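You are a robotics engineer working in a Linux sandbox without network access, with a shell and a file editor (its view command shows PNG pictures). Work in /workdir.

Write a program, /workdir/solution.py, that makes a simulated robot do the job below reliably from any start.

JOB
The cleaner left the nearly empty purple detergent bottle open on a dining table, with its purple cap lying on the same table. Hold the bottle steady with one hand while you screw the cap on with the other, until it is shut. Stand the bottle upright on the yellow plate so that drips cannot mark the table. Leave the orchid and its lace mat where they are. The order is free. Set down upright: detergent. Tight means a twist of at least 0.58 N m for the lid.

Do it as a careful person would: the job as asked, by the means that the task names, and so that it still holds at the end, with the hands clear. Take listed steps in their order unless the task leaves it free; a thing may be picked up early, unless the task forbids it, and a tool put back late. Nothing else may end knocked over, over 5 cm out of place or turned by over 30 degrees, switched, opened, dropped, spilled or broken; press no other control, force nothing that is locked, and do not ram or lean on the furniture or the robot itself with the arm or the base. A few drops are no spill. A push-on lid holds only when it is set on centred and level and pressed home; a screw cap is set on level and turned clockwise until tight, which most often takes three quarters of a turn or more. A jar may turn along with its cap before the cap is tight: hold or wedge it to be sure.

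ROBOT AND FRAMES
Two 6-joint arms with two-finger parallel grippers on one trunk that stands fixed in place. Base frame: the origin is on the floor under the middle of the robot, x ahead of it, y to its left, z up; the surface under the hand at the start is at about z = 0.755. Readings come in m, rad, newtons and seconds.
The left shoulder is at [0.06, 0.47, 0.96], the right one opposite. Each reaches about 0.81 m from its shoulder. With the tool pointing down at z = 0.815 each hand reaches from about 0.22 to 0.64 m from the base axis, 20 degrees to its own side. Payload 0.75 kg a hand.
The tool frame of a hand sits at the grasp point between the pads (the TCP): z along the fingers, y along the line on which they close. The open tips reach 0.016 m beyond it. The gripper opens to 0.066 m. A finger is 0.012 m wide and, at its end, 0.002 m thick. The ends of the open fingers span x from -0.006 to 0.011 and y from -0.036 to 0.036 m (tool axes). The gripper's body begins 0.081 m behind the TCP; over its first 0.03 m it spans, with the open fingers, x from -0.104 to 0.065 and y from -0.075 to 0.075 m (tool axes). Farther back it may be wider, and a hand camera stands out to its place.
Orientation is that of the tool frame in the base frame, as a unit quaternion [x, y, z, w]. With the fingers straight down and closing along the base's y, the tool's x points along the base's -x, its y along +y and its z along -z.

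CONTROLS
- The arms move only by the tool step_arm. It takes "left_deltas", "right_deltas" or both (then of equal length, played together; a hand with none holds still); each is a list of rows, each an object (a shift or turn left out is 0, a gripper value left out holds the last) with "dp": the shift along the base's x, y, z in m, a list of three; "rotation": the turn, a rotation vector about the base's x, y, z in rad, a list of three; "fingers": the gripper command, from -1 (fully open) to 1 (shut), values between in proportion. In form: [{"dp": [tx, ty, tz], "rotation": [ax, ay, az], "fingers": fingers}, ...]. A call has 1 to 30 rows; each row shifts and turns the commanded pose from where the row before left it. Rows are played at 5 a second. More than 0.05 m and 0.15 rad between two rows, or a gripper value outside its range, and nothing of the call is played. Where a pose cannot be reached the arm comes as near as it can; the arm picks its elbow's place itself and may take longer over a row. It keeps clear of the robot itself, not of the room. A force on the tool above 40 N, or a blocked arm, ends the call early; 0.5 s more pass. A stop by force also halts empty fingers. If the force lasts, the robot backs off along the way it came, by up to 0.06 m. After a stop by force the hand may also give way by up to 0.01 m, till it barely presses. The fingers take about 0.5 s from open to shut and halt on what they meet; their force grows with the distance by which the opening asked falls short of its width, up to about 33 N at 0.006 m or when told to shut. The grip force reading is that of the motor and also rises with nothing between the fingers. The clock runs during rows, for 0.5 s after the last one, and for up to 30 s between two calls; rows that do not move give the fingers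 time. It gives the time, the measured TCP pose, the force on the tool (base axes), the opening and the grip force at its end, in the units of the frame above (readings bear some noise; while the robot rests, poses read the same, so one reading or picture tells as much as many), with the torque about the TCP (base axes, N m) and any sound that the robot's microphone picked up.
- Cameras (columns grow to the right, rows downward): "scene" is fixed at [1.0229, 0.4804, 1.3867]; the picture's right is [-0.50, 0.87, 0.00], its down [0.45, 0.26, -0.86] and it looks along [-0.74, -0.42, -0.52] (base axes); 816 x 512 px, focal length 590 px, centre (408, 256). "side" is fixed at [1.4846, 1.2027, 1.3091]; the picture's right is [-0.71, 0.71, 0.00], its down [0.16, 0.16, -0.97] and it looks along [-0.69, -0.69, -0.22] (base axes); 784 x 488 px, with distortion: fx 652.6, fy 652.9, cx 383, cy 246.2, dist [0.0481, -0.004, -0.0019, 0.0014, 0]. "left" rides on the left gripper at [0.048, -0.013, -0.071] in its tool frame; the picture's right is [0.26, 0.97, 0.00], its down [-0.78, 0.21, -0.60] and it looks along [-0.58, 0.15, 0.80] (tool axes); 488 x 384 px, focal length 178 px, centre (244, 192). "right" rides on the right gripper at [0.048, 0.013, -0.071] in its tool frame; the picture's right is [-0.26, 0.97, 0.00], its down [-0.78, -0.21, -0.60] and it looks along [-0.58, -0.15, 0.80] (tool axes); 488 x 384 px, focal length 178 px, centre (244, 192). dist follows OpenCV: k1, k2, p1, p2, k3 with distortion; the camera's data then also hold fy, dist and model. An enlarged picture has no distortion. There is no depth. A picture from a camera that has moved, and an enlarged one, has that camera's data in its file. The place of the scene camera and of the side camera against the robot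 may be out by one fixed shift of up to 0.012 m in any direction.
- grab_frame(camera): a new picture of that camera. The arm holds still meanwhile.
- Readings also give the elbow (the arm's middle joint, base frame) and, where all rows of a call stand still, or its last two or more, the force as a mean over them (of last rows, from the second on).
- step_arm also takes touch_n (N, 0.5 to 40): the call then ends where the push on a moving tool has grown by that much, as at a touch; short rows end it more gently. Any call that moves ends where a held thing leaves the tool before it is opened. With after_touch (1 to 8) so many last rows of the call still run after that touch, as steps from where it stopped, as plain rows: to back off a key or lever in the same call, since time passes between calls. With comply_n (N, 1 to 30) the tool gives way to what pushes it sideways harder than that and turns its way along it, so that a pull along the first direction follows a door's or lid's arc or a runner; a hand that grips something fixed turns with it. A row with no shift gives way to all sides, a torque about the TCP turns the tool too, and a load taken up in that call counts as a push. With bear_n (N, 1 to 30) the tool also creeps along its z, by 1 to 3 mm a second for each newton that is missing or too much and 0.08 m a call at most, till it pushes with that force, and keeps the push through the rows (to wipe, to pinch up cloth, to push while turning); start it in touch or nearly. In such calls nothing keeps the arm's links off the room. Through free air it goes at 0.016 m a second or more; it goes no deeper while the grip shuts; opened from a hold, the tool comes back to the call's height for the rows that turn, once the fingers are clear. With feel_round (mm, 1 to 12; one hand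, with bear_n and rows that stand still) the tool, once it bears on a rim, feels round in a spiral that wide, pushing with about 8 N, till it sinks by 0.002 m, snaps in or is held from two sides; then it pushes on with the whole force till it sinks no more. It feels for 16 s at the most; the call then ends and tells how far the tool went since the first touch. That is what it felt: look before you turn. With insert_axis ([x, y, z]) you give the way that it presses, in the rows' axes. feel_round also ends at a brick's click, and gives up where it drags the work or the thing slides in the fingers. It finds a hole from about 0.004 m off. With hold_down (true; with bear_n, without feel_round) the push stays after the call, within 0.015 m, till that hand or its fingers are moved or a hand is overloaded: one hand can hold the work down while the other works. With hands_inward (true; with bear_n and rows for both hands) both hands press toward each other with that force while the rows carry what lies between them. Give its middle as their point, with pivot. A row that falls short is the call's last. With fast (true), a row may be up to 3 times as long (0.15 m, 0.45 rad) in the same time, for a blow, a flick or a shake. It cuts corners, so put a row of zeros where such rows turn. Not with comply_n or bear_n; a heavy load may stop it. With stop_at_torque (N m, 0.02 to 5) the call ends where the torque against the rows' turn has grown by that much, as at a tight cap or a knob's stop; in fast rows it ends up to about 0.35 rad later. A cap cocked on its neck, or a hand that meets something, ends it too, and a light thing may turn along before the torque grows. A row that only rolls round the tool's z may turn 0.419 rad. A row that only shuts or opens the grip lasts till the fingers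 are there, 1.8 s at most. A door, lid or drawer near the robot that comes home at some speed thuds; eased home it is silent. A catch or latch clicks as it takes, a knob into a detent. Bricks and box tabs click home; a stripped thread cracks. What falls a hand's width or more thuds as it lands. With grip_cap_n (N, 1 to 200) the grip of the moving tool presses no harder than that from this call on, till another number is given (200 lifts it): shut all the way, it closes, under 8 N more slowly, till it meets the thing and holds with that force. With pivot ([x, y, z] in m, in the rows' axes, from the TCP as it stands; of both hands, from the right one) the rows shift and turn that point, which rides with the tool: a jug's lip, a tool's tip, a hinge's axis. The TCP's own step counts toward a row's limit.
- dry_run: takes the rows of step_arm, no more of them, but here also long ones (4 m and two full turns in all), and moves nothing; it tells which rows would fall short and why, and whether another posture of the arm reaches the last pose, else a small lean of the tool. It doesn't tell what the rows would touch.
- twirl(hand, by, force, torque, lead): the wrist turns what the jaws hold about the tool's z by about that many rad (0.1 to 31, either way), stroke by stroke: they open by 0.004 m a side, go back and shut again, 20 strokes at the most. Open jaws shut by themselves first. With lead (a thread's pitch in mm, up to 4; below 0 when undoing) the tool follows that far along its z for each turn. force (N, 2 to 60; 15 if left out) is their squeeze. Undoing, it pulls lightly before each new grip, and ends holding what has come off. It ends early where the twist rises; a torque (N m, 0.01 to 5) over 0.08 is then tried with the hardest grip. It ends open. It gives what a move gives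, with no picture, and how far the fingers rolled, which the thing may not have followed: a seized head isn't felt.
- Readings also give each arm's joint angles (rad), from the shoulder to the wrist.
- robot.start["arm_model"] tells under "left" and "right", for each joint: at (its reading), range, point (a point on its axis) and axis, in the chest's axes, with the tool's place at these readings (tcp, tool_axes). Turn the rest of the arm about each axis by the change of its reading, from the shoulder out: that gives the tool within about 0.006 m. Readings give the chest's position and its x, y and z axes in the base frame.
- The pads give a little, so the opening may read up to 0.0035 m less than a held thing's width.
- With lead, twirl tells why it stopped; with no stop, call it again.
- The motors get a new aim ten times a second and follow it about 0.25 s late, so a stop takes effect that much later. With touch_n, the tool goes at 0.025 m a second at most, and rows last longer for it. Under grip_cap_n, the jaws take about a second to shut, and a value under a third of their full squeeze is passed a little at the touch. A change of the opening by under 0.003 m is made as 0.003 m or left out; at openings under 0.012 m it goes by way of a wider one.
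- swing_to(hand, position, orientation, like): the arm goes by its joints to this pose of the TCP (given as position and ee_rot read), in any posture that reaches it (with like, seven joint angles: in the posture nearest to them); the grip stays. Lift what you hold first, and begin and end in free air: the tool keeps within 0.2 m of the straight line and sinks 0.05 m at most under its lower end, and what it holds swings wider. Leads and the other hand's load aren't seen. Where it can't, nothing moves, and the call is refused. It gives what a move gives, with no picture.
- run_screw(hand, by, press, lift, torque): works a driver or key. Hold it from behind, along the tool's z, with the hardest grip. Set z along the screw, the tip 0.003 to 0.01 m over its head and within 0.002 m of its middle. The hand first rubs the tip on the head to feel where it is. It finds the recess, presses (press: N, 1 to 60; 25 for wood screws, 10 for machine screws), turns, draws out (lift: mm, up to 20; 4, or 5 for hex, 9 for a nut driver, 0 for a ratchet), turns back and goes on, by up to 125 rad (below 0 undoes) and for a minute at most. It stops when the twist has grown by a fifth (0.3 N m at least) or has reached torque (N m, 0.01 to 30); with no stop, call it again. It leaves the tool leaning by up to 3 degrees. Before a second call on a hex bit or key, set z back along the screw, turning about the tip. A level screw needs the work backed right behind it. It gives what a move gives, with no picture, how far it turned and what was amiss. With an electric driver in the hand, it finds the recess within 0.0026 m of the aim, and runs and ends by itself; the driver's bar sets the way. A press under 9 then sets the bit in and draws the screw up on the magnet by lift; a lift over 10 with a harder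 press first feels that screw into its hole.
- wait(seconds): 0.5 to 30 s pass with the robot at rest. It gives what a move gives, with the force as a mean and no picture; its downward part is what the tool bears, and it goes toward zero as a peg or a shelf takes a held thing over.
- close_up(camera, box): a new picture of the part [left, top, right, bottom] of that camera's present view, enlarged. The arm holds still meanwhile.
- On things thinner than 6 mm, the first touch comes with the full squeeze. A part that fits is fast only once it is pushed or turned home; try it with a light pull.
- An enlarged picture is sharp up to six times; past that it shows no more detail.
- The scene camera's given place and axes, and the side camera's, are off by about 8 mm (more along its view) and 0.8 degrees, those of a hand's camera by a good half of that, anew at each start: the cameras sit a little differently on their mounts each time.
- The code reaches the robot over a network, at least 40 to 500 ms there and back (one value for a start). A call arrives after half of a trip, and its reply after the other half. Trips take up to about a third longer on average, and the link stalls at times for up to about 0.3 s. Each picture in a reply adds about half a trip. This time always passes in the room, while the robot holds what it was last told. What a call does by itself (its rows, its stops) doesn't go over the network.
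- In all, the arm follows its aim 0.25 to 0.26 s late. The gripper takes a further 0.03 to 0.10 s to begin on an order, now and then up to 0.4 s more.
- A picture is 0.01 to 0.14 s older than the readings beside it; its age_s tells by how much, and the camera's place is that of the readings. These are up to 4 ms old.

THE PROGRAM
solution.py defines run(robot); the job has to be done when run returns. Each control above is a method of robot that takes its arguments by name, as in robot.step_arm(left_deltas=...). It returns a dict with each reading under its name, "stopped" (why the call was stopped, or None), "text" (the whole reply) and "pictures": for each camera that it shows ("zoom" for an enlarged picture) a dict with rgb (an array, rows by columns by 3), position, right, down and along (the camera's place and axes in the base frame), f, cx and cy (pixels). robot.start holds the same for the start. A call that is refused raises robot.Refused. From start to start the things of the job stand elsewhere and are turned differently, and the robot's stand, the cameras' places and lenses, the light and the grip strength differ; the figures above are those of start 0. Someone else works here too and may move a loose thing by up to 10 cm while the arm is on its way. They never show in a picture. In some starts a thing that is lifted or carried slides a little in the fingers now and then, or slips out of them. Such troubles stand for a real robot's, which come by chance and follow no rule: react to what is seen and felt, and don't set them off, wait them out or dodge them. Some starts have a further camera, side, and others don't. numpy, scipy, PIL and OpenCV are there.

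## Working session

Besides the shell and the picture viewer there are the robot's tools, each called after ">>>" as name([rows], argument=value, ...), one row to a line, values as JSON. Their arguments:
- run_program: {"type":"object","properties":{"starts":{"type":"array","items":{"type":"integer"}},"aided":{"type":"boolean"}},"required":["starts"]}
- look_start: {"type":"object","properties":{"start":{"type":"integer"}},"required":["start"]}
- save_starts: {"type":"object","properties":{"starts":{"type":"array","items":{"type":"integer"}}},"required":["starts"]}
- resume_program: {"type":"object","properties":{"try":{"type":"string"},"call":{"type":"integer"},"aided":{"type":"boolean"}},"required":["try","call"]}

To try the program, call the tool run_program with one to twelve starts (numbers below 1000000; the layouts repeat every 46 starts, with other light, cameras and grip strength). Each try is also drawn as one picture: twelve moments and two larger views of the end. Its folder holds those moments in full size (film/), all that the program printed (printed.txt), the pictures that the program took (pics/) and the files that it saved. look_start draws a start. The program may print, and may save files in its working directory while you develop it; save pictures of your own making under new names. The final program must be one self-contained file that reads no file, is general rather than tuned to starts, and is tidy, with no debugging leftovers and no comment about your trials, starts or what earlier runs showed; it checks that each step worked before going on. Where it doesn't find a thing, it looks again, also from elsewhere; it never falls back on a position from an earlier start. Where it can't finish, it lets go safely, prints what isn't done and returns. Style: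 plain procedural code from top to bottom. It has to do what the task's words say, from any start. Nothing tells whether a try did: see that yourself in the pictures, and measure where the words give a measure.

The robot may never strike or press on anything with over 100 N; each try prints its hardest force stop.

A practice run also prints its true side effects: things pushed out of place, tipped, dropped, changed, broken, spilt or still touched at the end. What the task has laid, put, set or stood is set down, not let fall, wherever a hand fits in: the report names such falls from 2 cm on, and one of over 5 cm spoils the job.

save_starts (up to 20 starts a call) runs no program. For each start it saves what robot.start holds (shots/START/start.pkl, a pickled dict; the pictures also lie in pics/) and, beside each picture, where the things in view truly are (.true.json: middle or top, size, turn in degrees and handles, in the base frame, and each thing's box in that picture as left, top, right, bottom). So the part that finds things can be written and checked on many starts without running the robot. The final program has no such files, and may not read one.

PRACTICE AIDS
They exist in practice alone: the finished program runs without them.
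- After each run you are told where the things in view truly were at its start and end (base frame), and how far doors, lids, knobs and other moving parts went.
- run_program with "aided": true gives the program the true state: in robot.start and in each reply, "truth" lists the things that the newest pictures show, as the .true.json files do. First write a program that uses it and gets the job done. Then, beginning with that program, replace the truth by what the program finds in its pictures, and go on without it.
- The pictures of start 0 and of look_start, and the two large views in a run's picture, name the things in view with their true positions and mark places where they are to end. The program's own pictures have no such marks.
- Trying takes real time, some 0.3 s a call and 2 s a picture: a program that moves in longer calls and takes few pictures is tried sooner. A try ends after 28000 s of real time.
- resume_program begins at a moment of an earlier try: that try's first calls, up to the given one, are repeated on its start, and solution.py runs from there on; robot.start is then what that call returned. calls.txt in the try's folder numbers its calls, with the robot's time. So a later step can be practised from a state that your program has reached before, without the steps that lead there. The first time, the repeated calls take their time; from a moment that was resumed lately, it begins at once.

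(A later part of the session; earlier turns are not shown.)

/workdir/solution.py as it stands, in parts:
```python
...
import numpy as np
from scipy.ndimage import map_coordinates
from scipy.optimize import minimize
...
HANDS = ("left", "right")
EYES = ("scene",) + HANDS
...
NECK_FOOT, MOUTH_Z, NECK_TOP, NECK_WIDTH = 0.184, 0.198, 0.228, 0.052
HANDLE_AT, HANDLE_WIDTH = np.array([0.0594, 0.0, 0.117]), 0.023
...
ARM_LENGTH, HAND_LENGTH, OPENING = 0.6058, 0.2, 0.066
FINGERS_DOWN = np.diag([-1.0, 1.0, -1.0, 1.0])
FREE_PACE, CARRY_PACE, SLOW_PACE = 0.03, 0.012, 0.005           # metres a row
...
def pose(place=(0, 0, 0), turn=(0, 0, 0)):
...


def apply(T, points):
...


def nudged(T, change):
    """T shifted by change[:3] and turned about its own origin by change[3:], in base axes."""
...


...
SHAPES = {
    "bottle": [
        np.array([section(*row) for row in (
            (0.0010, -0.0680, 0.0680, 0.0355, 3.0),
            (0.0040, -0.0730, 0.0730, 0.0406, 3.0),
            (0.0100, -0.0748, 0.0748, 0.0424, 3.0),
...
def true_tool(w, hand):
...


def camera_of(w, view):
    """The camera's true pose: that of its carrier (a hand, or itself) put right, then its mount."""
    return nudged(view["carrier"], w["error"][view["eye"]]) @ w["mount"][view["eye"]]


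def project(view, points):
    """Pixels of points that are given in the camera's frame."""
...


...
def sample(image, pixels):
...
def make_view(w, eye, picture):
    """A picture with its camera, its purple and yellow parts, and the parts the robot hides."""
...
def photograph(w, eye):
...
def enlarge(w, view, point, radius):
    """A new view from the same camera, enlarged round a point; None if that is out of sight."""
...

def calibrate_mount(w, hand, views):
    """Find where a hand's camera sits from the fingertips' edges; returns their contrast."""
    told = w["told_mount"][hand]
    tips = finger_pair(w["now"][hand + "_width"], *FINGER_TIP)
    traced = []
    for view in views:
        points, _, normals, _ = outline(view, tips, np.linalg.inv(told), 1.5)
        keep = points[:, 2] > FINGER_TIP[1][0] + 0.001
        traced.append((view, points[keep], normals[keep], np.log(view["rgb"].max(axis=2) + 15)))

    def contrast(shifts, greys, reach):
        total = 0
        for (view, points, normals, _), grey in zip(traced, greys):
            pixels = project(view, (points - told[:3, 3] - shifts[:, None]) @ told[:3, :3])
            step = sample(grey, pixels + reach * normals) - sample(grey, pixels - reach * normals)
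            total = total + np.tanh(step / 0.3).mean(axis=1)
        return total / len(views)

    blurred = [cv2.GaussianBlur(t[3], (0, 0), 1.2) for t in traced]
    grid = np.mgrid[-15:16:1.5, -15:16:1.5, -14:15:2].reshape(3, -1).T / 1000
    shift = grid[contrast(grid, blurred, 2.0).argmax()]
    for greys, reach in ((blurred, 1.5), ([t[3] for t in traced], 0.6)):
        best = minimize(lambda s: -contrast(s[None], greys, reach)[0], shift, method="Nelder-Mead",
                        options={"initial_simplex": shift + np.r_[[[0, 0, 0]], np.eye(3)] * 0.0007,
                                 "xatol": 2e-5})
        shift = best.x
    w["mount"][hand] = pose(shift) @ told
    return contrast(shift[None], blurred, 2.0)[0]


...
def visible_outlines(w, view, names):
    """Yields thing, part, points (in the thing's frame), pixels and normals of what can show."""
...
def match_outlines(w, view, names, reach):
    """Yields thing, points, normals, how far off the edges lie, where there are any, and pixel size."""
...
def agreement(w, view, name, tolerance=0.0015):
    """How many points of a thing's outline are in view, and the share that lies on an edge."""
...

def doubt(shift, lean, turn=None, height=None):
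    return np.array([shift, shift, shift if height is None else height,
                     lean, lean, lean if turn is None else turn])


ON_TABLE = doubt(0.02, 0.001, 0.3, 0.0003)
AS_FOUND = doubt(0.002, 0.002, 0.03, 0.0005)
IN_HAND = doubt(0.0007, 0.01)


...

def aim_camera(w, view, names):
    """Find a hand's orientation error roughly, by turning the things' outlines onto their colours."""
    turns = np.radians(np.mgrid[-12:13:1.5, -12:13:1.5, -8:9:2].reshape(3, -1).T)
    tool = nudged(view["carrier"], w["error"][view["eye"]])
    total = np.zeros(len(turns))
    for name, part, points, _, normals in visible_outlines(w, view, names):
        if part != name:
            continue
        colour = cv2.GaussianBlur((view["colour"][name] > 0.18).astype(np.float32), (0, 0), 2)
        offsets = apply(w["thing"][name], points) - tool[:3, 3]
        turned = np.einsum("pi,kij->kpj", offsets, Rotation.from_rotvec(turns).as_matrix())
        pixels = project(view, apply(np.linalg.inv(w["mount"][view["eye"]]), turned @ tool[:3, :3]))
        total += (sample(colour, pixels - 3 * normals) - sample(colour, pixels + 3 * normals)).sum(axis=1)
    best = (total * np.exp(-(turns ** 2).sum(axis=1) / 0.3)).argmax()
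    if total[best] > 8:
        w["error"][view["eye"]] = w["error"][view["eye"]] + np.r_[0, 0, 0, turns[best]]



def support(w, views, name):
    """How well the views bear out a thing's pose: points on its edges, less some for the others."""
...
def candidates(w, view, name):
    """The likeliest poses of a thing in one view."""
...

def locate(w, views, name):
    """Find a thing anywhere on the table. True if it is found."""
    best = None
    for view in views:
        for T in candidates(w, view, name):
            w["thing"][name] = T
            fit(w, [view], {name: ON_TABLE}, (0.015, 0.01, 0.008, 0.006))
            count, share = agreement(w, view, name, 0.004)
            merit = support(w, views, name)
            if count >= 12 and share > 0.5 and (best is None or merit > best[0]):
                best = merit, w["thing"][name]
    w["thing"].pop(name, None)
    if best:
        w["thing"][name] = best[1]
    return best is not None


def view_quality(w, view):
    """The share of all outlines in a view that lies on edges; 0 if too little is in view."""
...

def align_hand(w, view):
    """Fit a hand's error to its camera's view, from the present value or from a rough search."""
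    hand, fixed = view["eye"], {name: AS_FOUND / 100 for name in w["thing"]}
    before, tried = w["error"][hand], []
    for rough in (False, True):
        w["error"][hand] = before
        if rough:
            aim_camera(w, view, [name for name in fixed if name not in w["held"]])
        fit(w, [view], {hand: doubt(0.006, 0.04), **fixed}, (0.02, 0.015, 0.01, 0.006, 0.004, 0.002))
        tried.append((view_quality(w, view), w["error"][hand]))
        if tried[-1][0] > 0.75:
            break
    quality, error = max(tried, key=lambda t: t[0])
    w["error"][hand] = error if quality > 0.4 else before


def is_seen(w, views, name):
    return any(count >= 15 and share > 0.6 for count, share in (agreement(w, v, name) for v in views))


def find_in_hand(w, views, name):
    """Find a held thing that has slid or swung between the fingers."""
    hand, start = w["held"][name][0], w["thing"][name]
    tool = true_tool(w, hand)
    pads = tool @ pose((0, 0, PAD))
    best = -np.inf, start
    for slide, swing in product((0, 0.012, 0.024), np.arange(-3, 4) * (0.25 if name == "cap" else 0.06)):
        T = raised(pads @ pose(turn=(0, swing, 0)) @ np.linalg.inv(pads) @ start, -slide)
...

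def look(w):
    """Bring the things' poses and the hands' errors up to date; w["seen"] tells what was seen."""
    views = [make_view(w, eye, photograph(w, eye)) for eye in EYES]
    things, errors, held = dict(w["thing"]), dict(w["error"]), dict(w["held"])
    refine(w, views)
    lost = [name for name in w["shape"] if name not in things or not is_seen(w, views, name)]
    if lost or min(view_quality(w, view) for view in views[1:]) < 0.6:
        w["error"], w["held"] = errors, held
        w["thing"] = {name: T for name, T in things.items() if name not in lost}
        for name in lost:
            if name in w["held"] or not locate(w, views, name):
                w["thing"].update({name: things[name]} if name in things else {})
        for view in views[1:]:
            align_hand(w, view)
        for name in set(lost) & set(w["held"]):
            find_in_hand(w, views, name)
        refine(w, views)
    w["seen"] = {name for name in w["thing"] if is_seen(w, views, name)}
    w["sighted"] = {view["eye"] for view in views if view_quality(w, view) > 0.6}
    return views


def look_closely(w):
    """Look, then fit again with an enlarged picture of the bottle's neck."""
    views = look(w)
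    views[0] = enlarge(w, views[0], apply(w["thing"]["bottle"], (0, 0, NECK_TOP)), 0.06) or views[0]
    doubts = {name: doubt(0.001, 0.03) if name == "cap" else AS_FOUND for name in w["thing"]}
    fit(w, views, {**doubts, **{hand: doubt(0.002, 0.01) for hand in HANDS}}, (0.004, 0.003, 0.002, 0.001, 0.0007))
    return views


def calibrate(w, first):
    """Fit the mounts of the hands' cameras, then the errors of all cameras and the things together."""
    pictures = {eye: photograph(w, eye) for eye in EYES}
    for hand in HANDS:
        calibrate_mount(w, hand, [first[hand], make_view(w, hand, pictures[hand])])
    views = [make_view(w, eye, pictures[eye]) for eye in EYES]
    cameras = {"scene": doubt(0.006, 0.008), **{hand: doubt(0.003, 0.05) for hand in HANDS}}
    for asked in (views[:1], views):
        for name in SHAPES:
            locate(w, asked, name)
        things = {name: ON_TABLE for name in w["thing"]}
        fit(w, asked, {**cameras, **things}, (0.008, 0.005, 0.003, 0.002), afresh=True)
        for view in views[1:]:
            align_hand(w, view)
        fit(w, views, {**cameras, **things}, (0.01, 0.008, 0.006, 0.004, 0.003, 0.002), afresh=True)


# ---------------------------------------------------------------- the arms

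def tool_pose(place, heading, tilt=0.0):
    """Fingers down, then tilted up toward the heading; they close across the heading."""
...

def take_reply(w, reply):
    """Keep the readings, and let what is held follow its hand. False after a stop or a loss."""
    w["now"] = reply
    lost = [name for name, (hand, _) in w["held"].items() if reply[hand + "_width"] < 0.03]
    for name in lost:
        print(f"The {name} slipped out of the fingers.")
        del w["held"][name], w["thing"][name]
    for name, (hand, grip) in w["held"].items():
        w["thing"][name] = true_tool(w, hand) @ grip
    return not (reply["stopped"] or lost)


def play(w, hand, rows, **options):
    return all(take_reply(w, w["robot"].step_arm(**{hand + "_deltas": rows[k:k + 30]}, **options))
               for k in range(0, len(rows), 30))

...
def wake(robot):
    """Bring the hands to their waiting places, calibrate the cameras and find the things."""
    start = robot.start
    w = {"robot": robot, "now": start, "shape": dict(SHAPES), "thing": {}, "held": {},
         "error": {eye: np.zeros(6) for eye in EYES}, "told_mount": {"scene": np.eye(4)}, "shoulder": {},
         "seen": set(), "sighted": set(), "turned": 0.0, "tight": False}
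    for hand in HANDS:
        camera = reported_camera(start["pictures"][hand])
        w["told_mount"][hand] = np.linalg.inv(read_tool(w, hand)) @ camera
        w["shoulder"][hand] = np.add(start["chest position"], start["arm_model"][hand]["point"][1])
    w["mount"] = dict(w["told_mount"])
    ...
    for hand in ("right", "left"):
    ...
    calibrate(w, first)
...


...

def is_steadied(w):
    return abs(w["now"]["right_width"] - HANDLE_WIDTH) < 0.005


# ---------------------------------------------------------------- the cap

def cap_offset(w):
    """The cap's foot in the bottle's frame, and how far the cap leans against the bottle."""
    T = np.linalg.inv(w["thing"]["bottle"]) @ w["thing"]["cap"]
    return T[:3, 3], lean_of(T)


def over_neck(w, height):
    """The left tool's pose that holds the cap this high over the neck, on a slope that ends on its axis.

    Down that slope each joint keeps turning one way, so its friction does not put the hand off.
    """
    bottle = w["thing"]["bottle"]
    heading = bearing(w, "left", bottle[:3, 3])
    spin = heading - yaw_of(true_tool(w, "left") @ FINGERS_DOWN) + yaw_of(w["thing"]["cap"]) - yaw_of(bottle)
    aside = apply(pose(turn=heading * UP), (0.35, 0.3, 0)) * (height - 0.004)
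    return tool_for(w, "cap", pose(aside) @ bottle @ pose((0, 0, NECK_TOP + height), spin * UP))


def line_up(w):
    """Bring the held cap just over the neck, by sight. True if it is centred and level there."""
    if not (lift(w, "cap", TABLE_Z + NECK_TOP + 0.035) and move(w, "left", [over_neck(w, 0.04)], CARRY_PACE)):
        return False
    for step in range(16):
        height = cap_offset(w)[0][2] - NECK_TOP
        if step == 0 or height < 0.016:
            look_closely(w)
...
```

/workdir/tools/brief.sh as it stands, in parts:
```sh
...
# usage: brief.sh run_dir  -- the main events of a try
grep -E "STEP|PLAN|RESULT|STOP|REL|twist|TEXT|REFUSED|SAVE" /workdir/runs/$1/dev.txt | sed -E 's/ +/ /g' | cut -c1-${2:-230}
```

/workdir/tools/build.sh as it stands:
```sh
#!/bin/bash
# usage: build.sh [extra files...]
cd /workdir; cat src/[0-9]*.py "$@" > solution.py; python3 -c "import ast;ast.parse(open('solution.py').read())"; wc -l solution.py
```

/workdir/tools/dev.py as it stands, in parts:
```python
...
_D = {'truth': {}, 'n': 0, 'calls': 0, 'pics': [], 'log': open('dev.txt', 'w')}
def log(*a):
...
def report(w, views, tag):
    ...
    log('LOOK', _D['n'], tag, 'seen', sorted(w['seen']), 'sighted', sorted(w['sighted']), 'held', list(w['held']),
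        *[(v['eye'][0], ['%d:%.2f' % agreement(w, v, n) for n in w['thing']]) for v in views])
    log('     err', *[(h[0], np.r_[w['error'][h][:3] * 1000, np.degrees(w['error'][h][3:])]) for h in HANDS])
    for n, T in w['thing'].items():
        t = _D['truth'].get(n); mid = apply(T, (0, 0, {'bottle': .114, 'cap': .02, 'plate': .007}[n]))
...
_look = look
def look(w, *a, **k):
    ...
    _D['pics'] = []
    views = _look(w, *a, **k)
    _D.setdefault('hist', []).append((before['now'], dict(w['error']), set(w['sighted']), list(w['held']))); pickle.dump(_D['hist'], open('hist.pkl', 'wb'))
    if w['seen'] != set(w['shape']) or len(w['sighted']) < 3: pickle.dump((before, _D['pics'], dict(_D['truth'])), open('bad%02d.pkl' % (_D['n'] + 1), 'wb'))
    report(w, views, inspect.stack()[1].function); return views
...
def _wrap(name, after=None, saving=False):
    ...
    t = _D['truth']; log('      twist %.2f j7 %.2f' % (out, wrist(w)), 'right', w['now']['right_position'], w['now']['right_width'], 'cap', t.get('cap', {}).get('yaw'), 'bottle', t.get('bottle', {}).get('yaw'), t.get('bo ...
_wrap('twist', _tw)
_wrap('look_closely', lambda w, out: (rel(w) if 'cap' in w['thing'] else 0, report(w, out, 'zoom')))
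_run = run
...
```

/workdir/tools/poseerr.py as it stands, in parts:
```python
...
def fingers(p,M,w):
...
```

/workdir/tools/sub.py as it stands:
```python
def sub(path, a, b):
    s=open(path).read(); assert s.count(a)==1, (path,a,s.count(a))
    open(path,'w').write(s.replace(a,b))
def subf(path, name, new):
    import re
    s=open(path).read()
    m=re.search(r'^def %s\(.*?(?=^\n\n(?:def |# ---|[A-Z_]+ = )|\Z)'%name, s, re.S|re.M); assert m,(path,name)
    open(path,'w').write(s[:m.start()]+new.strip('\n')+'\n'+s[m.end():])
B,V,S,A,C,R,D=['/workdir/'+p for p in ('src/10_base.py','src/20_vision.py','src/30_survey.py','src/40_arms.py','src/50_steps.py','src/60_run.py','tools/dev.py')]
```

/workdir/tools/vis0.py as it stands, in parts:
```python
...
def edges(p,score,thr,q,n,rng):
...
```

```bash
cd /workdir && cp -r src src_015 && cat > /tmp/e1.py <<'E'
exec(open('/workdir/tools/sub.py').read())
sub(B,"from scipy.ndimage import","from scipy.linalg import block_diag\nfrom scipy.ndimage import")
sub(B,"FINGERS_DOWN = np.diag","JOINT_DOUBT = np.array([0.015, 0.015, 0.015, 0.018, 0.04, 0.04, 0.04])     # error of their readings\nFINGERS_DOWN = np.diag")
subf(V,'fit','''
def fit(w, views, doubts, reaches=(0.012, 0.008, 0.005, 0.003, 0.002, 0.0015)):
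    """Refine the poses of things and the errors of cameras so that the outlines fit the views.

    doubts gives a covariance for each thing and each camera that may change: about the thing's
    present pose, and about the camera's expected error. A held thing also moves with its hand.
    reaches tells how far from the outlines each round looks for edges.
    """
    names = [n for n in doubts if n in SHAPES]
    slot = {key: slice(6 * k, 6 * k + 6) for k, key in enumerate(doubts)}
    things = dict(w["thing"])
    stiffness = np.linalg.inv(block_diag(*doubts.values()))
    change = np.concatenate([np.zeros(6) if key in SHAPES else w["error"][key] - w["expected"][key]
                             for key in doubts])
    for reach in reaches:
        normal, pull = stiffness.copy(), -stiffness @ change
        for view in views:
            camera = camera_of(w, view)
            for name, points, normals, off, found, size in match_outlines(w, view, names, reach):
                rough = np.where((name == "bottle") & (points[:, 2] < NECK_FOOT), 0.001, 0.00025)
                noise = np.hypot(0.5, rough / size)
                weight = (1 + (off / np.maximum(noise, 0.4 * reach / size)) ** 2) ** -2 / noise ** 2
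                weight *= found * min(0.3, 40 / len(off))
                points = apply(w["thing"][name], points)
                seen = apply(np.linalg.inv(camera), points)
                slope = np.c_[normals, -(normals * seen[:, :2]).sum(axis=1) / seen[:, 2]]
                slope = (slope * view["f"] / seen[:, 2:]) @ camera[:3, :3].T
                movers = [(name, 1, w["thing"][name]),
                          (view["eye"], -1, nudged(view["carrier"], w["error"][view["eye"]]))]
                if name in w["held"]:
                    movers.append((w["held"][name][0], 1, true_tool(w, w["held"][name][0])))
                rows = np.zeros((len(off), len(change)))
                for key, sign, T in movers:
                    if key in slot:
                        rows[:, slot[key]] += sign * np.c_[slope, np.cross(points - T[:3, 3], slope)]
                normal += rows.T @ (weight[:, None] * rows)
                pull += rows.T @ (weight * off)
        change += np.linalg.solve(normal, pull)
        w["error"].update({eye: w["expected"][eye] + change[slot[eye]] for eye in EYES if eye in slot})
        things.update({name: true_tool(w, hand) @ grip for name, (hand, grip) in w["held"].items()})
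        w["thing"] = {n: nudged(T, change[slot[n]]) if n in slot else T for n, T in things.items()}
    for name, (hand, _) in w["held"].items():
        w["held"][name] = hand, np.linalg.inv(true_tool(w, hand)) @ w["thing"][name]
''')
subf(V,'doubt','''
def doubt(shift, lean, turn=None, height=None):
    """A covariance of poses, from standard deviations."""
    return np.diag([shift, shift, height or shift, lean, lean, turn or lean]) ** 2
''')
sub(V,'''IN_HAND = doubt(0.0007, 0.01)
''','''IN_HAND = doubt(0.0007, 0.01, 0.05)
STEADIED = doubt(0.003, 0.008, 0.06, 0.0007)
FIXED = doubt(1e-5, 1e-5)
PLAY = doubt(0.002, 0.01)                       # the part of a hand's error that its joints do not explain


def hand_doubt(w, hand):
    effects = joint_effects(w, hand)
    return effects @ joint_errors(w, hand)[1] @ effects.T + PLAY
''')
sub(V,'''def camera_of(w, view):''','''def joint_effects(w, hand):
    """How the tool shifts and turns (rows) as each joint turns (columns), in the present posture."""
    model, T, axes = w["robot"].start["arm_model"][hand], np.eye(4), []
    turns = np.subtract(w["now"][hand + "_joint angles"], model["at"])
    for point, axis, turn in zip(np.array(model["point"]), np.array(model["axis"]), turns):
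        axes.append((apply(T, point), T[:3, :3] @ axis))
        T = T @ pose(point, turn * axis) @ pose(-point)
    return np.array([np.r_[np.cross(axis, apply(T, model["tcp"]) - point), axis] for point, axis in axes]).T


def joint_errors(w, hand):
    """The errors of the joints' readings that best explain where a hand was seen, and their covariance."""
    normal, pull = np.diag(JOINT_DOUBT ** -2), np.zeros(7)
    for effects, error in w["sightings"][hand].values():
        normal = normal + effects.T @ np.linalg.solve(PLAY, effects)
        pull = pull + effects.T @ np.linalg.solve(PLAY, error)
    return np.linalg.solve(normal, pull), np.linalg.inv(normal)


def expected_error(w, hand):
    return joint_effects(w, hand) @ joint_errors(w, hand)[0]


def note_sighting(w, hand):
    """Keep a hand's present error, one for each posture, to foresee it in others."""
    posture = tuple(np.round(np.divide(w["now"][hand + "_joint angles"], 0.5)))
    w["sightings"][hand][posture] = joint_effects(w, hand), w["error"][hand]
    w["expected"][hand] = expected_error(w, hand)


def camera_of(w, view):''')
subf(V,'aim_camera','''
def aim_camera(w, view):
    """Rough values of a hand's error, from its likely ones, that lay the outlines on their colours."""
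    draws = np.random.default_rng(0).normal(size=(4000, 6))
    changes = 1.4 * draws @ np.linalg.cholesky(hand_doubt(w, view["eye"])).T
    tool = nudged(view["carrier"], w["error"][view["eye"]])
    total = np.zeros(len(draws))
    for name, part, points, _, normals in visible_outlines(w, view, set(w["thing"]) - set(w["held"])):
        if part == name:
            colour = cv2.GaussianBlur((view["colour"][name] > 0.18).astype(np.float32), (0, 0), 2)
            offsets = apply(w["thing"][name], points[::2]) - tool[:3, 3] - changes[:, None, :3]
            turned = offsets @ Rotation.from_rotvec(changes[:, 3:]).as_matrix() @ tool[:3, :3]
            pixels = project(view, apply(np.linalg.inv(w["mount"][view["eye"]]), turned))
            total += (sample(colour, pixels - 3 * normals[::2]) - sample(colour, pixels + 3 * normals[::2])).sum(axis=1)
    return w["error"][view["eye"]] + changes[np.argsort(-total * np.exp(-(draws ** 2).sum(axis=1) / 60))[:3]]
''')
subf(S,'align_hand','''
def align_hand(w, view):
    """Fit a hand's error to its camera's view, from the expected value or from rough ones."""
    hand, best = view["eye"], (0.4, w["expected"][view["eye"]])
    w["error"][hand] = best[1]
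    for start in [best[1], *aim_camera(w, view)]:
        if best[0] < 0.85:
            w["error"][hand] = start
            fit(w, [view], {hand: hand_doubt(w, hand), **dict.fromkeys(w["thing"], FIXED)},
                (0.02, 0.015, 0.01, 0.006, 0.004, 0.002))
            best = max(best, (view_quality(w, view), w["error"][hand]), key=lambda tried: tried[0])
    w["error"][hand] = best[1]
    follow_hands(w)
''')
subf(S,'is_seen','''
def is_seen(w, views, name):
    return name in w["thing"] and any(
        count >= 15 and share > 0.6 for count, share in (agreement(w, view, name) for view in views))


def is_belied(w, views, name):
    """Whether a view that should show much of a thing does not show it where it is thought to be."""
    return name not in w["thing"] or any(
        count >= 30 and share < 0.6 for count, share in (agreement(w, view, name, 0.002) for view in views))
''')
subf(S,'locate','''
def locate(w, views, name):
    """Search the whole table for a thing; where it is not found, it is left as it was."""
    best = (support(w, views, name), w["thing"][name]) if name in w["thing"] else (-np.inf, None)
    for view in views:
        for T in candidates(w, view, name):
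            w["thing"][name] = T
            fit(w, [view], {name: ON_TABLE}, (0.015, 0.01, 0.008, 0.006))
            count, share = agreement(w, view, name, 0.004)
            if count >= 12 and share > 0.5 and support(w, views, name) > best[0]:
                best = support(w, views, name), w["thing"][name]
    w["thing"].pop(name, None)
    if best[1] is not None:
        w["thing"][name] = best[1]
''')
subf(S,'refine','''
def is_steadied(w):
    """Whether the right hand holds the bottle's handle."""
    return abs(w["now"]["right_width"] - HANDLE_WIDTH) < 0.005


def all_doubts(w):
    doubts = {name: IN_HAND if name in w["held"] else AS_FOUND for name in w["thing"]}
    if "bottle" in doubts and is_steadied(w):
        doubts["bottle"] = STEADIED
    return {**doubts, **{hand: hand_doubt(w, hand) for hand in HANDS}}


def belief(w):
    return {key: dict(w[key]) for key in ("thing", "error", "held")}


def find_anew(w, views):
    """Find what has moved: first with the fixed camera, then with those of the hands."""
    loose = [name for name in w["shape"] if name not in w["held"]]
    for name in loose:
        if is_belied(w, views[:1], name):
            locate(w, views[:1], name)
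    for view in views[1:]:
        align_hand(w, view)
    for name in w["shape"]:
        if is_belied(w, views, name) or not is_seen(w, views, name):
            (locate if name in loose else find_in_hand)(w, views, name)
    for _ in range(2):
        fit(w, views, all_doubts(w))
''')
subf(S,'look','''
def look(w):
    """Bring the things' poses and the hands' errors up to date; w["seen"] tells what was seen."""
    w["error"].update({hand: w["expected"][hand] for hand in HANDS})
    follow_hands(w)
    views = [make_view(w, eye, photograph(w, eye)) for eye in EYES[:2 if is_steadied(w) else 3]]
    before = belief(w)
    fit(w, views, all_doubts(w))
    if any(is_belied(w, views, name) or not is_seen(w, views, name) for name in w["shape"]):
        unmoved, merit = belief(w), sum(support(w, views, name) for name in w["thing"])
        w.update(before)
        find_anew(w, views)
        if sum(support(w, views, name) for name in w["thing"]) < merit:
            w.update(unmoved)
    w["seen"] = {name for name in w["thing"] if is_seen(w, views, name)}
    w["sighted"] = {view["eye"] for view in views if view_quality(w, view) > 0.6}
    for view in views[1:]:
        if view_quality(w, view) > 0.75 and "scene" in w["sighted"]:
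            note_sighting(w, view["eye"])
    return views
''')
subf(S,'look_closely','''
def look_closely(w):
    """Look, then fit again with an enlarged picture of the bottle's neck."""
    views = look(w)
    views[0] = enlarge(w, views[0], apply(w["thing"]["bottle"], (0, 0, NECK_TOP)), 0.06) or views[0]
    doubts = {**all_doubts(w), "cap": doubt(0.001, 0.03), "bottle": AS_FOUND}
    fit(w, views, doubts, (0.004, 0.003, 0.002, 0.001, 0.0007))
    return views
''')
subf(S,'calibrate','''
def calibrate(w, first):
    """Fit the mounts of the hands' cameras, then the errors of all cameras and the things together."""
    pictures = {eye: photograph(w, eye) for eye in EYES}
    for hand in HANDS:
        calibrate_mount(w, hand, [first[hand], make_view(w, hand, pictures[hand])])
    views = [make_view(w, eye, pictures[eye]) for eye in EYES]
    cameras = {"scene": doubt(0.006, 0.008), **{hand: hand_doubt(w, hand) for hand in HANDS}}
    for asked in (views[:1], views):
        for name in SHAPES:
            locate(w, asked, name)
        things = dict.fromkeys(w["thing"], ON_TABLE)
        fit(w, asked, {**cameras, **things}, (0.008, 0.005, 0.003, 0.002))
        for view in views[1:]:
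            align_hand(w, view)
        fit(w, views, {**cameras, **things}, (0.01, 0.008, 0.006, 0.004, 0.003, 0.002))
    for view in views[1:]:
        if view_quality(w, view) > 0.6:
            note_sighting(w, view["eye"])
''')
sub(V,'''def camera_of(w, view):''','''def follow_hands(w):
    for name, (hand, grip) in w["held"].items():
        w["thing"][name] = true_tool(w, hand) @ grip


def camera_of(w, view):''')
subf(A,'take_reply','''
def take_reply(w, reply):
    """Keep the readings, and let what is held follow its hand. False after a stop or a loss."""
    w["now"] = reply
    for hand in HANDS:
        expected = expected_error(w, hand)
        w["error"][hand] = w["error"][hand] + expected - w["expected"][hand]
        w["expected"][hand] = expected
    lost = [name for name, (hand, _) in w["held"].items() if reply[hand + "_width"] < 0.03]
    for name in lost:
        print(f"The {name} slipped out of the fingers.")
        del w["held"][name], w["thing"][name]
    follow_hands(w)
    return not (reply["stopped"] or lost)
''')
sub(R,'''def is_steadied(w):
    return abs(w["now"]["right_width"] - HANDLE_WIDTH) < 0.005


''','')
sub(R,'''"error": {eye: np.zeros(6) for eye in EYES}, "told_mount"''','''"error": dict.fromkeys(EYES, np.zeros(6)), "expected": dict.fromkeys(EYES, np.zeros(6)),
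         "sightings": {hand: {} for hand in HANDS}, "told_mount"''')
E
python3 /tmp/e1.py && tools/build.sh tools/dev.py && grep -n "refine\|afresh" solution.py; ls runs/015_start0/pics | head -8; sed -n 1,12p runs/015_start0/calls.txt | cut -c1-200; cat runs/015_start0/pics/$(ls runs/015_start0/pics | grep json | sed -n 6p) | cut -c1-600
```

```text
1365 solution.py
000_left.json
000_left.png
000_right.json
000_right.png
000_scene.json
000_scene.png
000_side.json
000_side.png
1 3.9 s step_arm
2 7.3 s step_arm
3 7.5 s grab_frame
4 7.8 s grab_frame
5 8.0 s grab_frame
6 11.9 s grab_frame
7 12.2 s grab_frame
8 12.4 s grab_frame
9 16.2 s step_arm
10 17.5 s step_arm
11 17.6 s grab_frame
12 17.9 s grab_frame
{"position": [0.2579, 0.3223, 1.1039], "right": [0.5963, 0.7834, -0.1751], "down": [0.3282, -0.0388, 0.9438], "along": [0.7325, -0.6203, -0.2803], "f": 178.0, "cx": 244.0, "cy": 192.0, "age_s": 0.037}
```

```bash
cd /workdir && cat > /tmp/e2.py <<'E'
exec(open('/workdir/tools/sub.py').read())
sub(V,'''    things = dict(w["thing"])
    stiffness''','''    follow_hands(w)
    things = dict(w["thing"])
    stiffness''')
sub(D,"len(w['sighted']) < 3","len(w['sighted']) < len(views)")
sub(D,"""    _D.setdefault('hist', []).append((before['now'], dict(w['error']), set(w['sighted']), list(w['held']))); pickle.dump(_D['hist'], open('hist.pkl', 'wb'))
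""","")
sub(D,"""    views = _look(w, *a, **k)
""","""    before['arm_model'] = w['robot'].start['arm_model']; t0 = time.process_time()
    views = _look(w, *a, **k); _D['cpu'] = time.process_time() - t0
""")
sub(D,"""for h in HANDS])
    for n, T""","""for h in HANDS], 'dev', *[np.r_[(w['error'][h] - w['expected'][h])[:3] * 1000, np.degrees((w['error'][h] - w['expected'][h])[3:])] for h in HANDS], 'cpu %.1f' % _D['cpu'])
    for n, T""")
sub(D,"*[(v['eye'][0], ['%d:%.2f' % agreement(w, v, n) for n in w['thing']]) for v in views])","*[v['eye'][0] + '(' + ' '.join(n[0] + '%d:%.2f' % agreement(w, v, n) for n in w['thing']) + ')' for v in views])")
sub(D,"_wrap('twist', _tw)","_wrap('twist', _tw)\n_wrap('find_anew', lambda w, out: log('     ANEW'))")
E
python3 /tmp/e2.py && tools/build.sh tools/dev.py
```

```text
1367 solution.py
```

>>> run_program(starts=[0,1,3,4,5,6], aided=true)

```text
start 0: the program ran to its end; ended at 328 s after 279 calls; force stops 0; side effects: none; picture: runs/016_start0/film.png
truly, at the start (base frame, m): laundry detergent middle [0.461, -0.048, 0.869], turned 32.0 degrees; waffle plate middle [0.481, 0.269, 0.762], turned -135.0 degrees; lid middle [0.516, 0.092, 0.775], turned -135.0 degrees
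truly, at the end (base frame, m): laundry detergent middle [0.481, 0.269, 0.873], turned -104.0 degrees; waffle plate middle [0.48, 0.269, 0.762], turned -135.0 degrees; lid middle [0.481, 0.269, 0.97], turned -64.0 degrees
The cap is tight.
The bottle stands on the plate.

start 1: the program ran to its end; ended at 282 s after 256 calls; force stops 0; side effects: none; picture: runs/016_start1/film.png
truly, at the start (base frame, m): laundry detergent middle [0.429, 0.056, 0.869], turned -82.0 degrees; waffle plate middle [0.481, 0.339, 0.762], turned -135.0 degrees; lid middle [0.516, 0.163, 0.775], turned -135.0 degrees
truly, at the end (base frame, m): laundry detergent middle [0.476, 0.342, 0.873], turned -120.0 degrees; waffle plate middle [0.476, 0.341, 0.762], turned -135.0 degrees; lid middle [0.476, 0.342, 0.97], turned -94.0 degrees
The cap is tight.
The bottle stands on the plate.

start 3: the program ran to its end; ended at 403 s after 280 calls; force stops 0; side effects: none; picture: runs/016_start3/film.png
truly, at the start (base frame, m): laundry detergent middle [0.388, 0.053, 0.869], turned 162.0 degrees; waffle plate middle [0.445, 0.304, 0.762], turned -135.0 degrees; lid middle [0.481, 0.127, 0.775], turned -135.0 degrees
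truly, at the end (base frame, m): laundry detergent middle [0.447, 0.306, 0.873], turned -120.0 degrees; waffle plate middle [0.443, 0.305, 0.762], turned -135.0 degrees; lid middle [0.447, 0.306, 0.97], turned -136.0 degrees
The cap is tight.
The bottle stands on the plate.

start 4: the program ran to its end; ended at 513 s after 468 calls; force stops 0; side effects: none; picture: runs/016_start4/film.png
truly, at the start (base frame, m): laundry detergent middle [0.502, -0.052, 0.869], turned -119.0 degrees; waffle plate middle [0.516, 0.304, 0.762], turned -135.0 degrees; lid middle [0.552, 0.127, 0.775], turned -135.0 degrees
truly, at the end (base frame, m): laundry detergent middle [0.517, 0.304, 0.873], turned -150.0 degrees; waffle plate middle [0.515, 0.304, 0.762], turned -135.0 degrees; lid middle [0.517, 0.304, 0.97], turned -109.0 degrees
The cap is tight.
The bottle stands on the plate.

start 5: the program ran to its end; ended at 447 s after 346 calls; force stops 0; side effects: none; picture: runs/016_start5/film.png
truly, at the start (base frame, m): laundry detergent middle [0.48, -0.083, 0.869], turned 61.0 degrees; waffle plate middle [0.552, 0.339, 0.762], turned -135.0 degrees; lid middle [0.587, 0.163, 0.775], turned -135.0 degrees
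truly, at the end (base frame, m): laundry detergent middle [0.55, 0.341, 0.873], turned -121.0 degrees; waffle plate middle [0.55, 0.34, 0.762], turned -135.0 degrees; lid middle [0.55, 0.341, 0.97], turned -86.0 degrees
The cap is tight.
The bottle stands on the plate.

start 6: the program ran to its end; ended at 454 s after 413 calls; force stops 0; side effects: none; picture: runs/016_start6/film.png
truly, at the start (base frame, m): laundry detergent middle [0.419, -0.044, 0.869], turned -68.0 degrees; waffle plate middle [0.481, 0.269, 0.762], turned -135.0 degrees; lid middle [0.516, 0.092, 0.775], turned -135.0 degrees
truly, at the end (base frame, m): laundry detergent middle [0.48, 0.269, 0.873], turned -105.0 degrees; waffle plate middle [0.479, 0.27, 0.762], turned -135.0 degrees; lid middle [0.48, 0.269, 0.97], turned -74.0 degrees
The cap is tight.
The bottle stands on the plate.
```

```bash
cd /workdir; for s in 0 1 3 4 5 6; do echo "=== $s"; grep -E "STEP|RESULT|STOP|REFUSED|PLAN" runs/016_start$s/dev.txt | sed -E 's/ +/ /g; s/.*STOP /STOP /; s/RESULT //; s/STEP /\n/' | cut -c1-70 | tr '\n' ';' | sed 's/;;/\n/g' ; echo; grep -c ANEW runs/016_start$s/dev.txt; done
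```

```text
=== 0
;stage_cap;PLAN cap left tilt 10 heading -25 goal [481.4 268.3 759. ] 15 0.1s; reach_for True; pinch True
bring_bottle;PLAN bottle left tilt 40 heading -22 goal [371.4 100. 755. ] -95 0.2s; reach_for True; pinch True
hold_bottle; reach_for True; pinch True
put_cap_on; reach_for True; pinch True; line_up True;STOP stopped in row 15 (left hand): it sank and bears again, or is hel; seat True
screw_cap
screw_cap; reach_for True; pinch True;STOP stopped in row 28 (left hand): the torque grew by the amount aske; tighten True
stand_on_plate;PLAN bottle left tilt 0 heading -49 goal [480.7 268.7 759. ] -105 0.2s; reach_for True; pinch True;
3
=== 1
;stage_cap;PLAN cap left tilt 0 heading 41 goal [477.7 338.5 759. ] 0 0.1s; reach_for True; pinch True
bring_bottle;PLAN bottle left tilt 10 heading -48 goal [377.7 130. 755. ] -95 0.2s; reach_for True; pinch True
hold_bottle; reach_for True; pinch True
put_cap_on; reach_for True; pinch True; line_up True; seat True
screw_cap
screw_cap; reach_for True; pinch True;STOP stopped in row 27 (left hand): the torque grew by the amount aske; tighten True
stand_on_plate;PLAN bottle left tilt 0 heading -46 goal [473.5 339.6 759. ] -120 0.3s; reach_for True; pinch True;
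2
=== 3
;stage_cap;PLAN cap left tilt 30 heading -114 goal [444.5 306.1 759. ] 0 0.1s; reach_for True; pinch True
bring_bottle;PLAN bottle left tilt 10 heading -52 goal [364.5 110. 755. ] -95 0.2s; reach_for True; pinch True
hold_bottle; reach_for True; pinch True
put_cap_on; reach_for True; pinch True; line_up True;STOP stopped in row 15 (left hand): it sank and bears again, or is hel; seat True
screw_cap
screw_cap; reach_for True; pinch True;STOP stopped in row 28 (left hand): the torque grew by the amount aske; tighten True
stand_on_plate;PLAN bottle left tilt 0 heading -49 goal [441.7 307.5 759. ] -120 0.2s; reach_for True; pinch True;
9
=== 4
;stage_cap;PLAN cap left tilt 10 heading -35 goal [520.3 301. 759. ] 0 0.1s; reach_for True; pinch True
bring_bottle;PLAN bottle left tilt 40 heading -50 goal [410.3 120. 755. ] -95 0.1s; reach_for True; pinch True
bring_bottle;PLAN bottle left tilt 0 heading -45 goal [410.3 130. 755. ] -95 0.2s; reach_for True; pinch True
hold_bottle; reach_for True; pinch True
put_cap_on; reach_for True; pinch True; line_up True;STOP stopped in row 13 (left hand): it sank and bears again, or is hel; seat True
screw_cap
screw_cap; reach_for True; pinch True;STOP stopped in row 28 (left hand): the torque grew by the amount aske; tighten False;STOP stopped in row 3 (left hand): the torque grew by the amount asked; tighten False
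screw_cap; reach_for True; pinch True;STOP stopped in row 3 (left hand): the torque grew by the amount asked; tighten True
stand_on_plate;PLAN bottle left tilt 10 heading -45 goal [519.6 301.2 759. ] -150 0.2; reach_for True; pinch True;
12
=== 5
;stage_cap;PLAN cap left tilt 10 heading -31 goal [544.8 337.7 759. ] 0 0.1s; reach_for True; pinch True
bring_bottle;PLAN bottle left tilt 50 heading -53 goal [434.8 160. 755. ] 55 0.1s; reach_for True; pinch True
bring_bottle;PLAN bottle left tilt 0 heading -40 goal [434.8 160. 755. ] -95 0.2s; reach_for True; pinch True
hold_bottle; reach_for True; pinch True
put_cap_on; reach_for True; pinch True; line_up True; seat True
screw_cap
screw_cap; reach_for True; pinch True;STOP stopped in row 28 (left hand): the torque grew by the amount aske; tighten True
stand_on_plate;PLAN bottle left tilt 10 heading -38 goal [543.7 338.3 759. ] -120 0.2; reach_for True; pinch True;
8
=== 6
;stage_cap;PLAN cap left tilt 10 heading -40 goal [480.3 264.4 759. ] -15 0.1s; reach_for True; pinch True
bring_bottle;PLAN bottle left tilt 30 heading -55 goal [370.3 100. 755. ] -95 0.2s; reach_for True; pinch True
hold_bottle; reach_for True; pinch True
put_cap_on; reach_for True; pinch True; line_up False; line_up True;STOP stopped in row 15 (left hand): it sank and bears again, or is hel; seat False
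put_cap_on; reach_for True; pinch True; line_up False; line_up True; seat True
screw_cap
screw_cap; reach_for True; pinch True;STOP stopped in row 29 (left hand): the torque grew by the amount aske; tighten True
stand_on_plate;PLAN bottle left tilt 0 heading -49 goal [478.3 265.2 759. ] -105 0.2s; reach_for True; pinch True;
4
```

```bash
cd /workdir && for s in 0 1 3 4 5 6; do echo "=== $s"; grep -E "twist|tighten" runs/016_start$s/dev.txt | sed -E 's/ +/ /g; s/right \[[^]]*\]//; s/twist //; s/j7 [-0-9.]+//; s/cap /c/; s/bottle /b/; s/\.0 / /g' | tr '\n' ';' | sed 's/  */ /g'; echo; done
```

```text
=== 0
 0.14 0.0232 c102 b-96 1; 0.21 0.0232 c-47 b-96 1; 0.46 0.0232 c-49 b-97 1; 0.47 0.0232 c-51 b-98 2; 0.52 0.0232 c-54 b-100 2; 0.56 0.0232 c-57 b-103 2; 0.72 0.0232 c-60 b-104 2; 0.66 0.0232 c-63 b-107 2; 0.71 0.0232 c-66 b-109 2; 0.72 0.0232 c-70 b-111 2; 0.89 0.0232 c-72 b-112 2; 0.11 0.0232 c-72 b-112 2; RESULT tighten True;
=== 1
 0.14 0.0233 c83 b-97 0; 0.23 0.0233 c-64 b-97 0; 0.60 0.0233 c-66 b-99 0; 0.67 0.0233 c-69 b-101 0; 0.66 0.0233 c-72 b-104 0; 0.73 0.0233 c-75 b-106 1; 0.73 0.0233 c-79 b-108 1; 0.74 0.0233 c-82 b-111 1; 0.82 0.0233 c-85 b-113 1; 0.85 0.0233 c-88 b-115 2; 0.97 0.0229 c-91 b-117 2; 0.14 0.0229 c-91 b-117 2; RESULT tighten True;
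=== 3
 0.13 0.0231 c50 b-94 1; 0.18 0.0231 c-102 b-94 1; 0.51 0.0231 c-104 b-96 1; 0.54 0.0231 c-107 b-98 1; 0.56 0.0231 c-109 b-99 2; 0.67 0.0231 c-112 b-101 2; 0.73 0.0231 c-115 b-103 2; 0.68 0.0231 c-118 b-106 2; 0.73 0.0231 c-121 b-108 2; 0.77 0.0231 c-125 b-110 2; 0.81 0.0231 c-128 b-113 3; 0.86 0.0231 c-131 b-115 3; -0.03 0.0231 c-131 b-115 3; RESULT tighten True;
=== 4
 0.09 0.0235 c102 b-95 0; 0.34 0.0235 c-48 b-95 0; 0.52 0.0235 c-51 b-97 0; 0.57 0.0235 c-54 b-100 1; 0.56 0.0235 c-57 b-102 1; 0.67 0.0231 c-59 b-104 1; 0.67 0.023 c-62 b-106 1; 0.44 0.023 c-63 b-107 1; 0.55 0.023 c-64 b-108 1; 0.52 0.0228 c-67 b-111 2; 0.63 0.0226 c-70 b-114 2; 0.70 0.0224 c-73 b-116 2; 0.64 0.0221 c-76 b-119 3; 0.68 0.0218 c-79 b-122 3; 0.67 0.0214 c-80 b-123 3; 0.72 0.0213 c-82 b-125 4; 0.76 0.0213 c-84 b-127 4; 0.82 0.0211 c-86 b-128 4; 0.77 0.0209 c-87 b-129 4; 0.05 0.0207 c-86 b-128 4; RESULT tighten False; 0.28 0.0204 c-84 b-126 3; 0.36 0.0202 c-87 b-128 3; 0.44 0.0202 c-89 b-131 4; 0.48 0.0201 c-90 b-132 4; 0.62 0.0201 c-92 b-134 4; 0.67 0.0201 c-94 b-135 4; 0.69 0.0201 c-96 b-138 5; 0.80 0.0201 c-98 b-140 5; 0.59 0.0201 c-99 b-141 5; 0.72 0.0201 c-100 b-141 5; 0.69 0.0201 c-102 b-143 6; 0.58 0.0201 c-102 b-143 6; -0.02 0.0201 c-100 b-142 6; RESULT tighten False; 0.37 0.0194 c-104 b-146 5; 0.55 0.0194 c-107 b-148 5; 0.53 0.0192 c-109 b-151 6; 0.50 0.019 c-110 b-152 6; 0.70 0.019 c-112 b-153 6; 0.81 0.019 c-115 b-156 7; 0.91 0.0189 c-118 b-159 7; 0.09 0.0189 c-118 b-159 7; RESULT tighten True;
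=== 5
 0.10 0.0233 c97 b-96 0; 0.34 0.0233 c-54 b-96 0; 0.53 0.0233 c-56 b-98 0; 0.61 0.0233 c-60 b-101 0; 0.54 0.0233 c-63 b-104 0; 0.54 0.0235 c-66 b-106 1; 0.60 0.0235 c-69 b-109 1; 0.75 0.0235 c-72 b-110 1; 0.66 0.0235 c-75 b-113 2; 0.62 0.0233 c-79 b-116 3; 0.67 0.023 c-82 b-119 3; 0.71 0.023 c-85 b-122 4; 0.77 0.0228 c-88 b-124 4; 0.79 0.0226 c-91 b-128 5; 0.79 0.0223 c-94 b-129 5; 0.87 0.0221 c-97 b-131 6; 0.16 0.0218 c-97 b-131 6; RESULT tighten True;
=== 6
 0.07 0.0232 c98 b-95 1; 0.10 0.0232 c-57 b-94 0; 0.51 0.0232 c-59 b-96 0; 0.55 0.0232 c-62 b-99 1; 0.60 0.0232 c-65 b-101 1; 0.63 0.0232 c-68 b-103 1; 0.56 0.0232 c-70 b-104 1; 0.74 0.0232 c-71 b-105 1; 0.74 0.0232 c-74 b-107 1; 0.77 0.023 c-77 b-109 1; 0.78 0.0229 c-80 b-111 2; 0.89 0.0228 c-82 b-113 2; 0.08 0.0228 c-82 b-113 2; RESULT tighten True;
```

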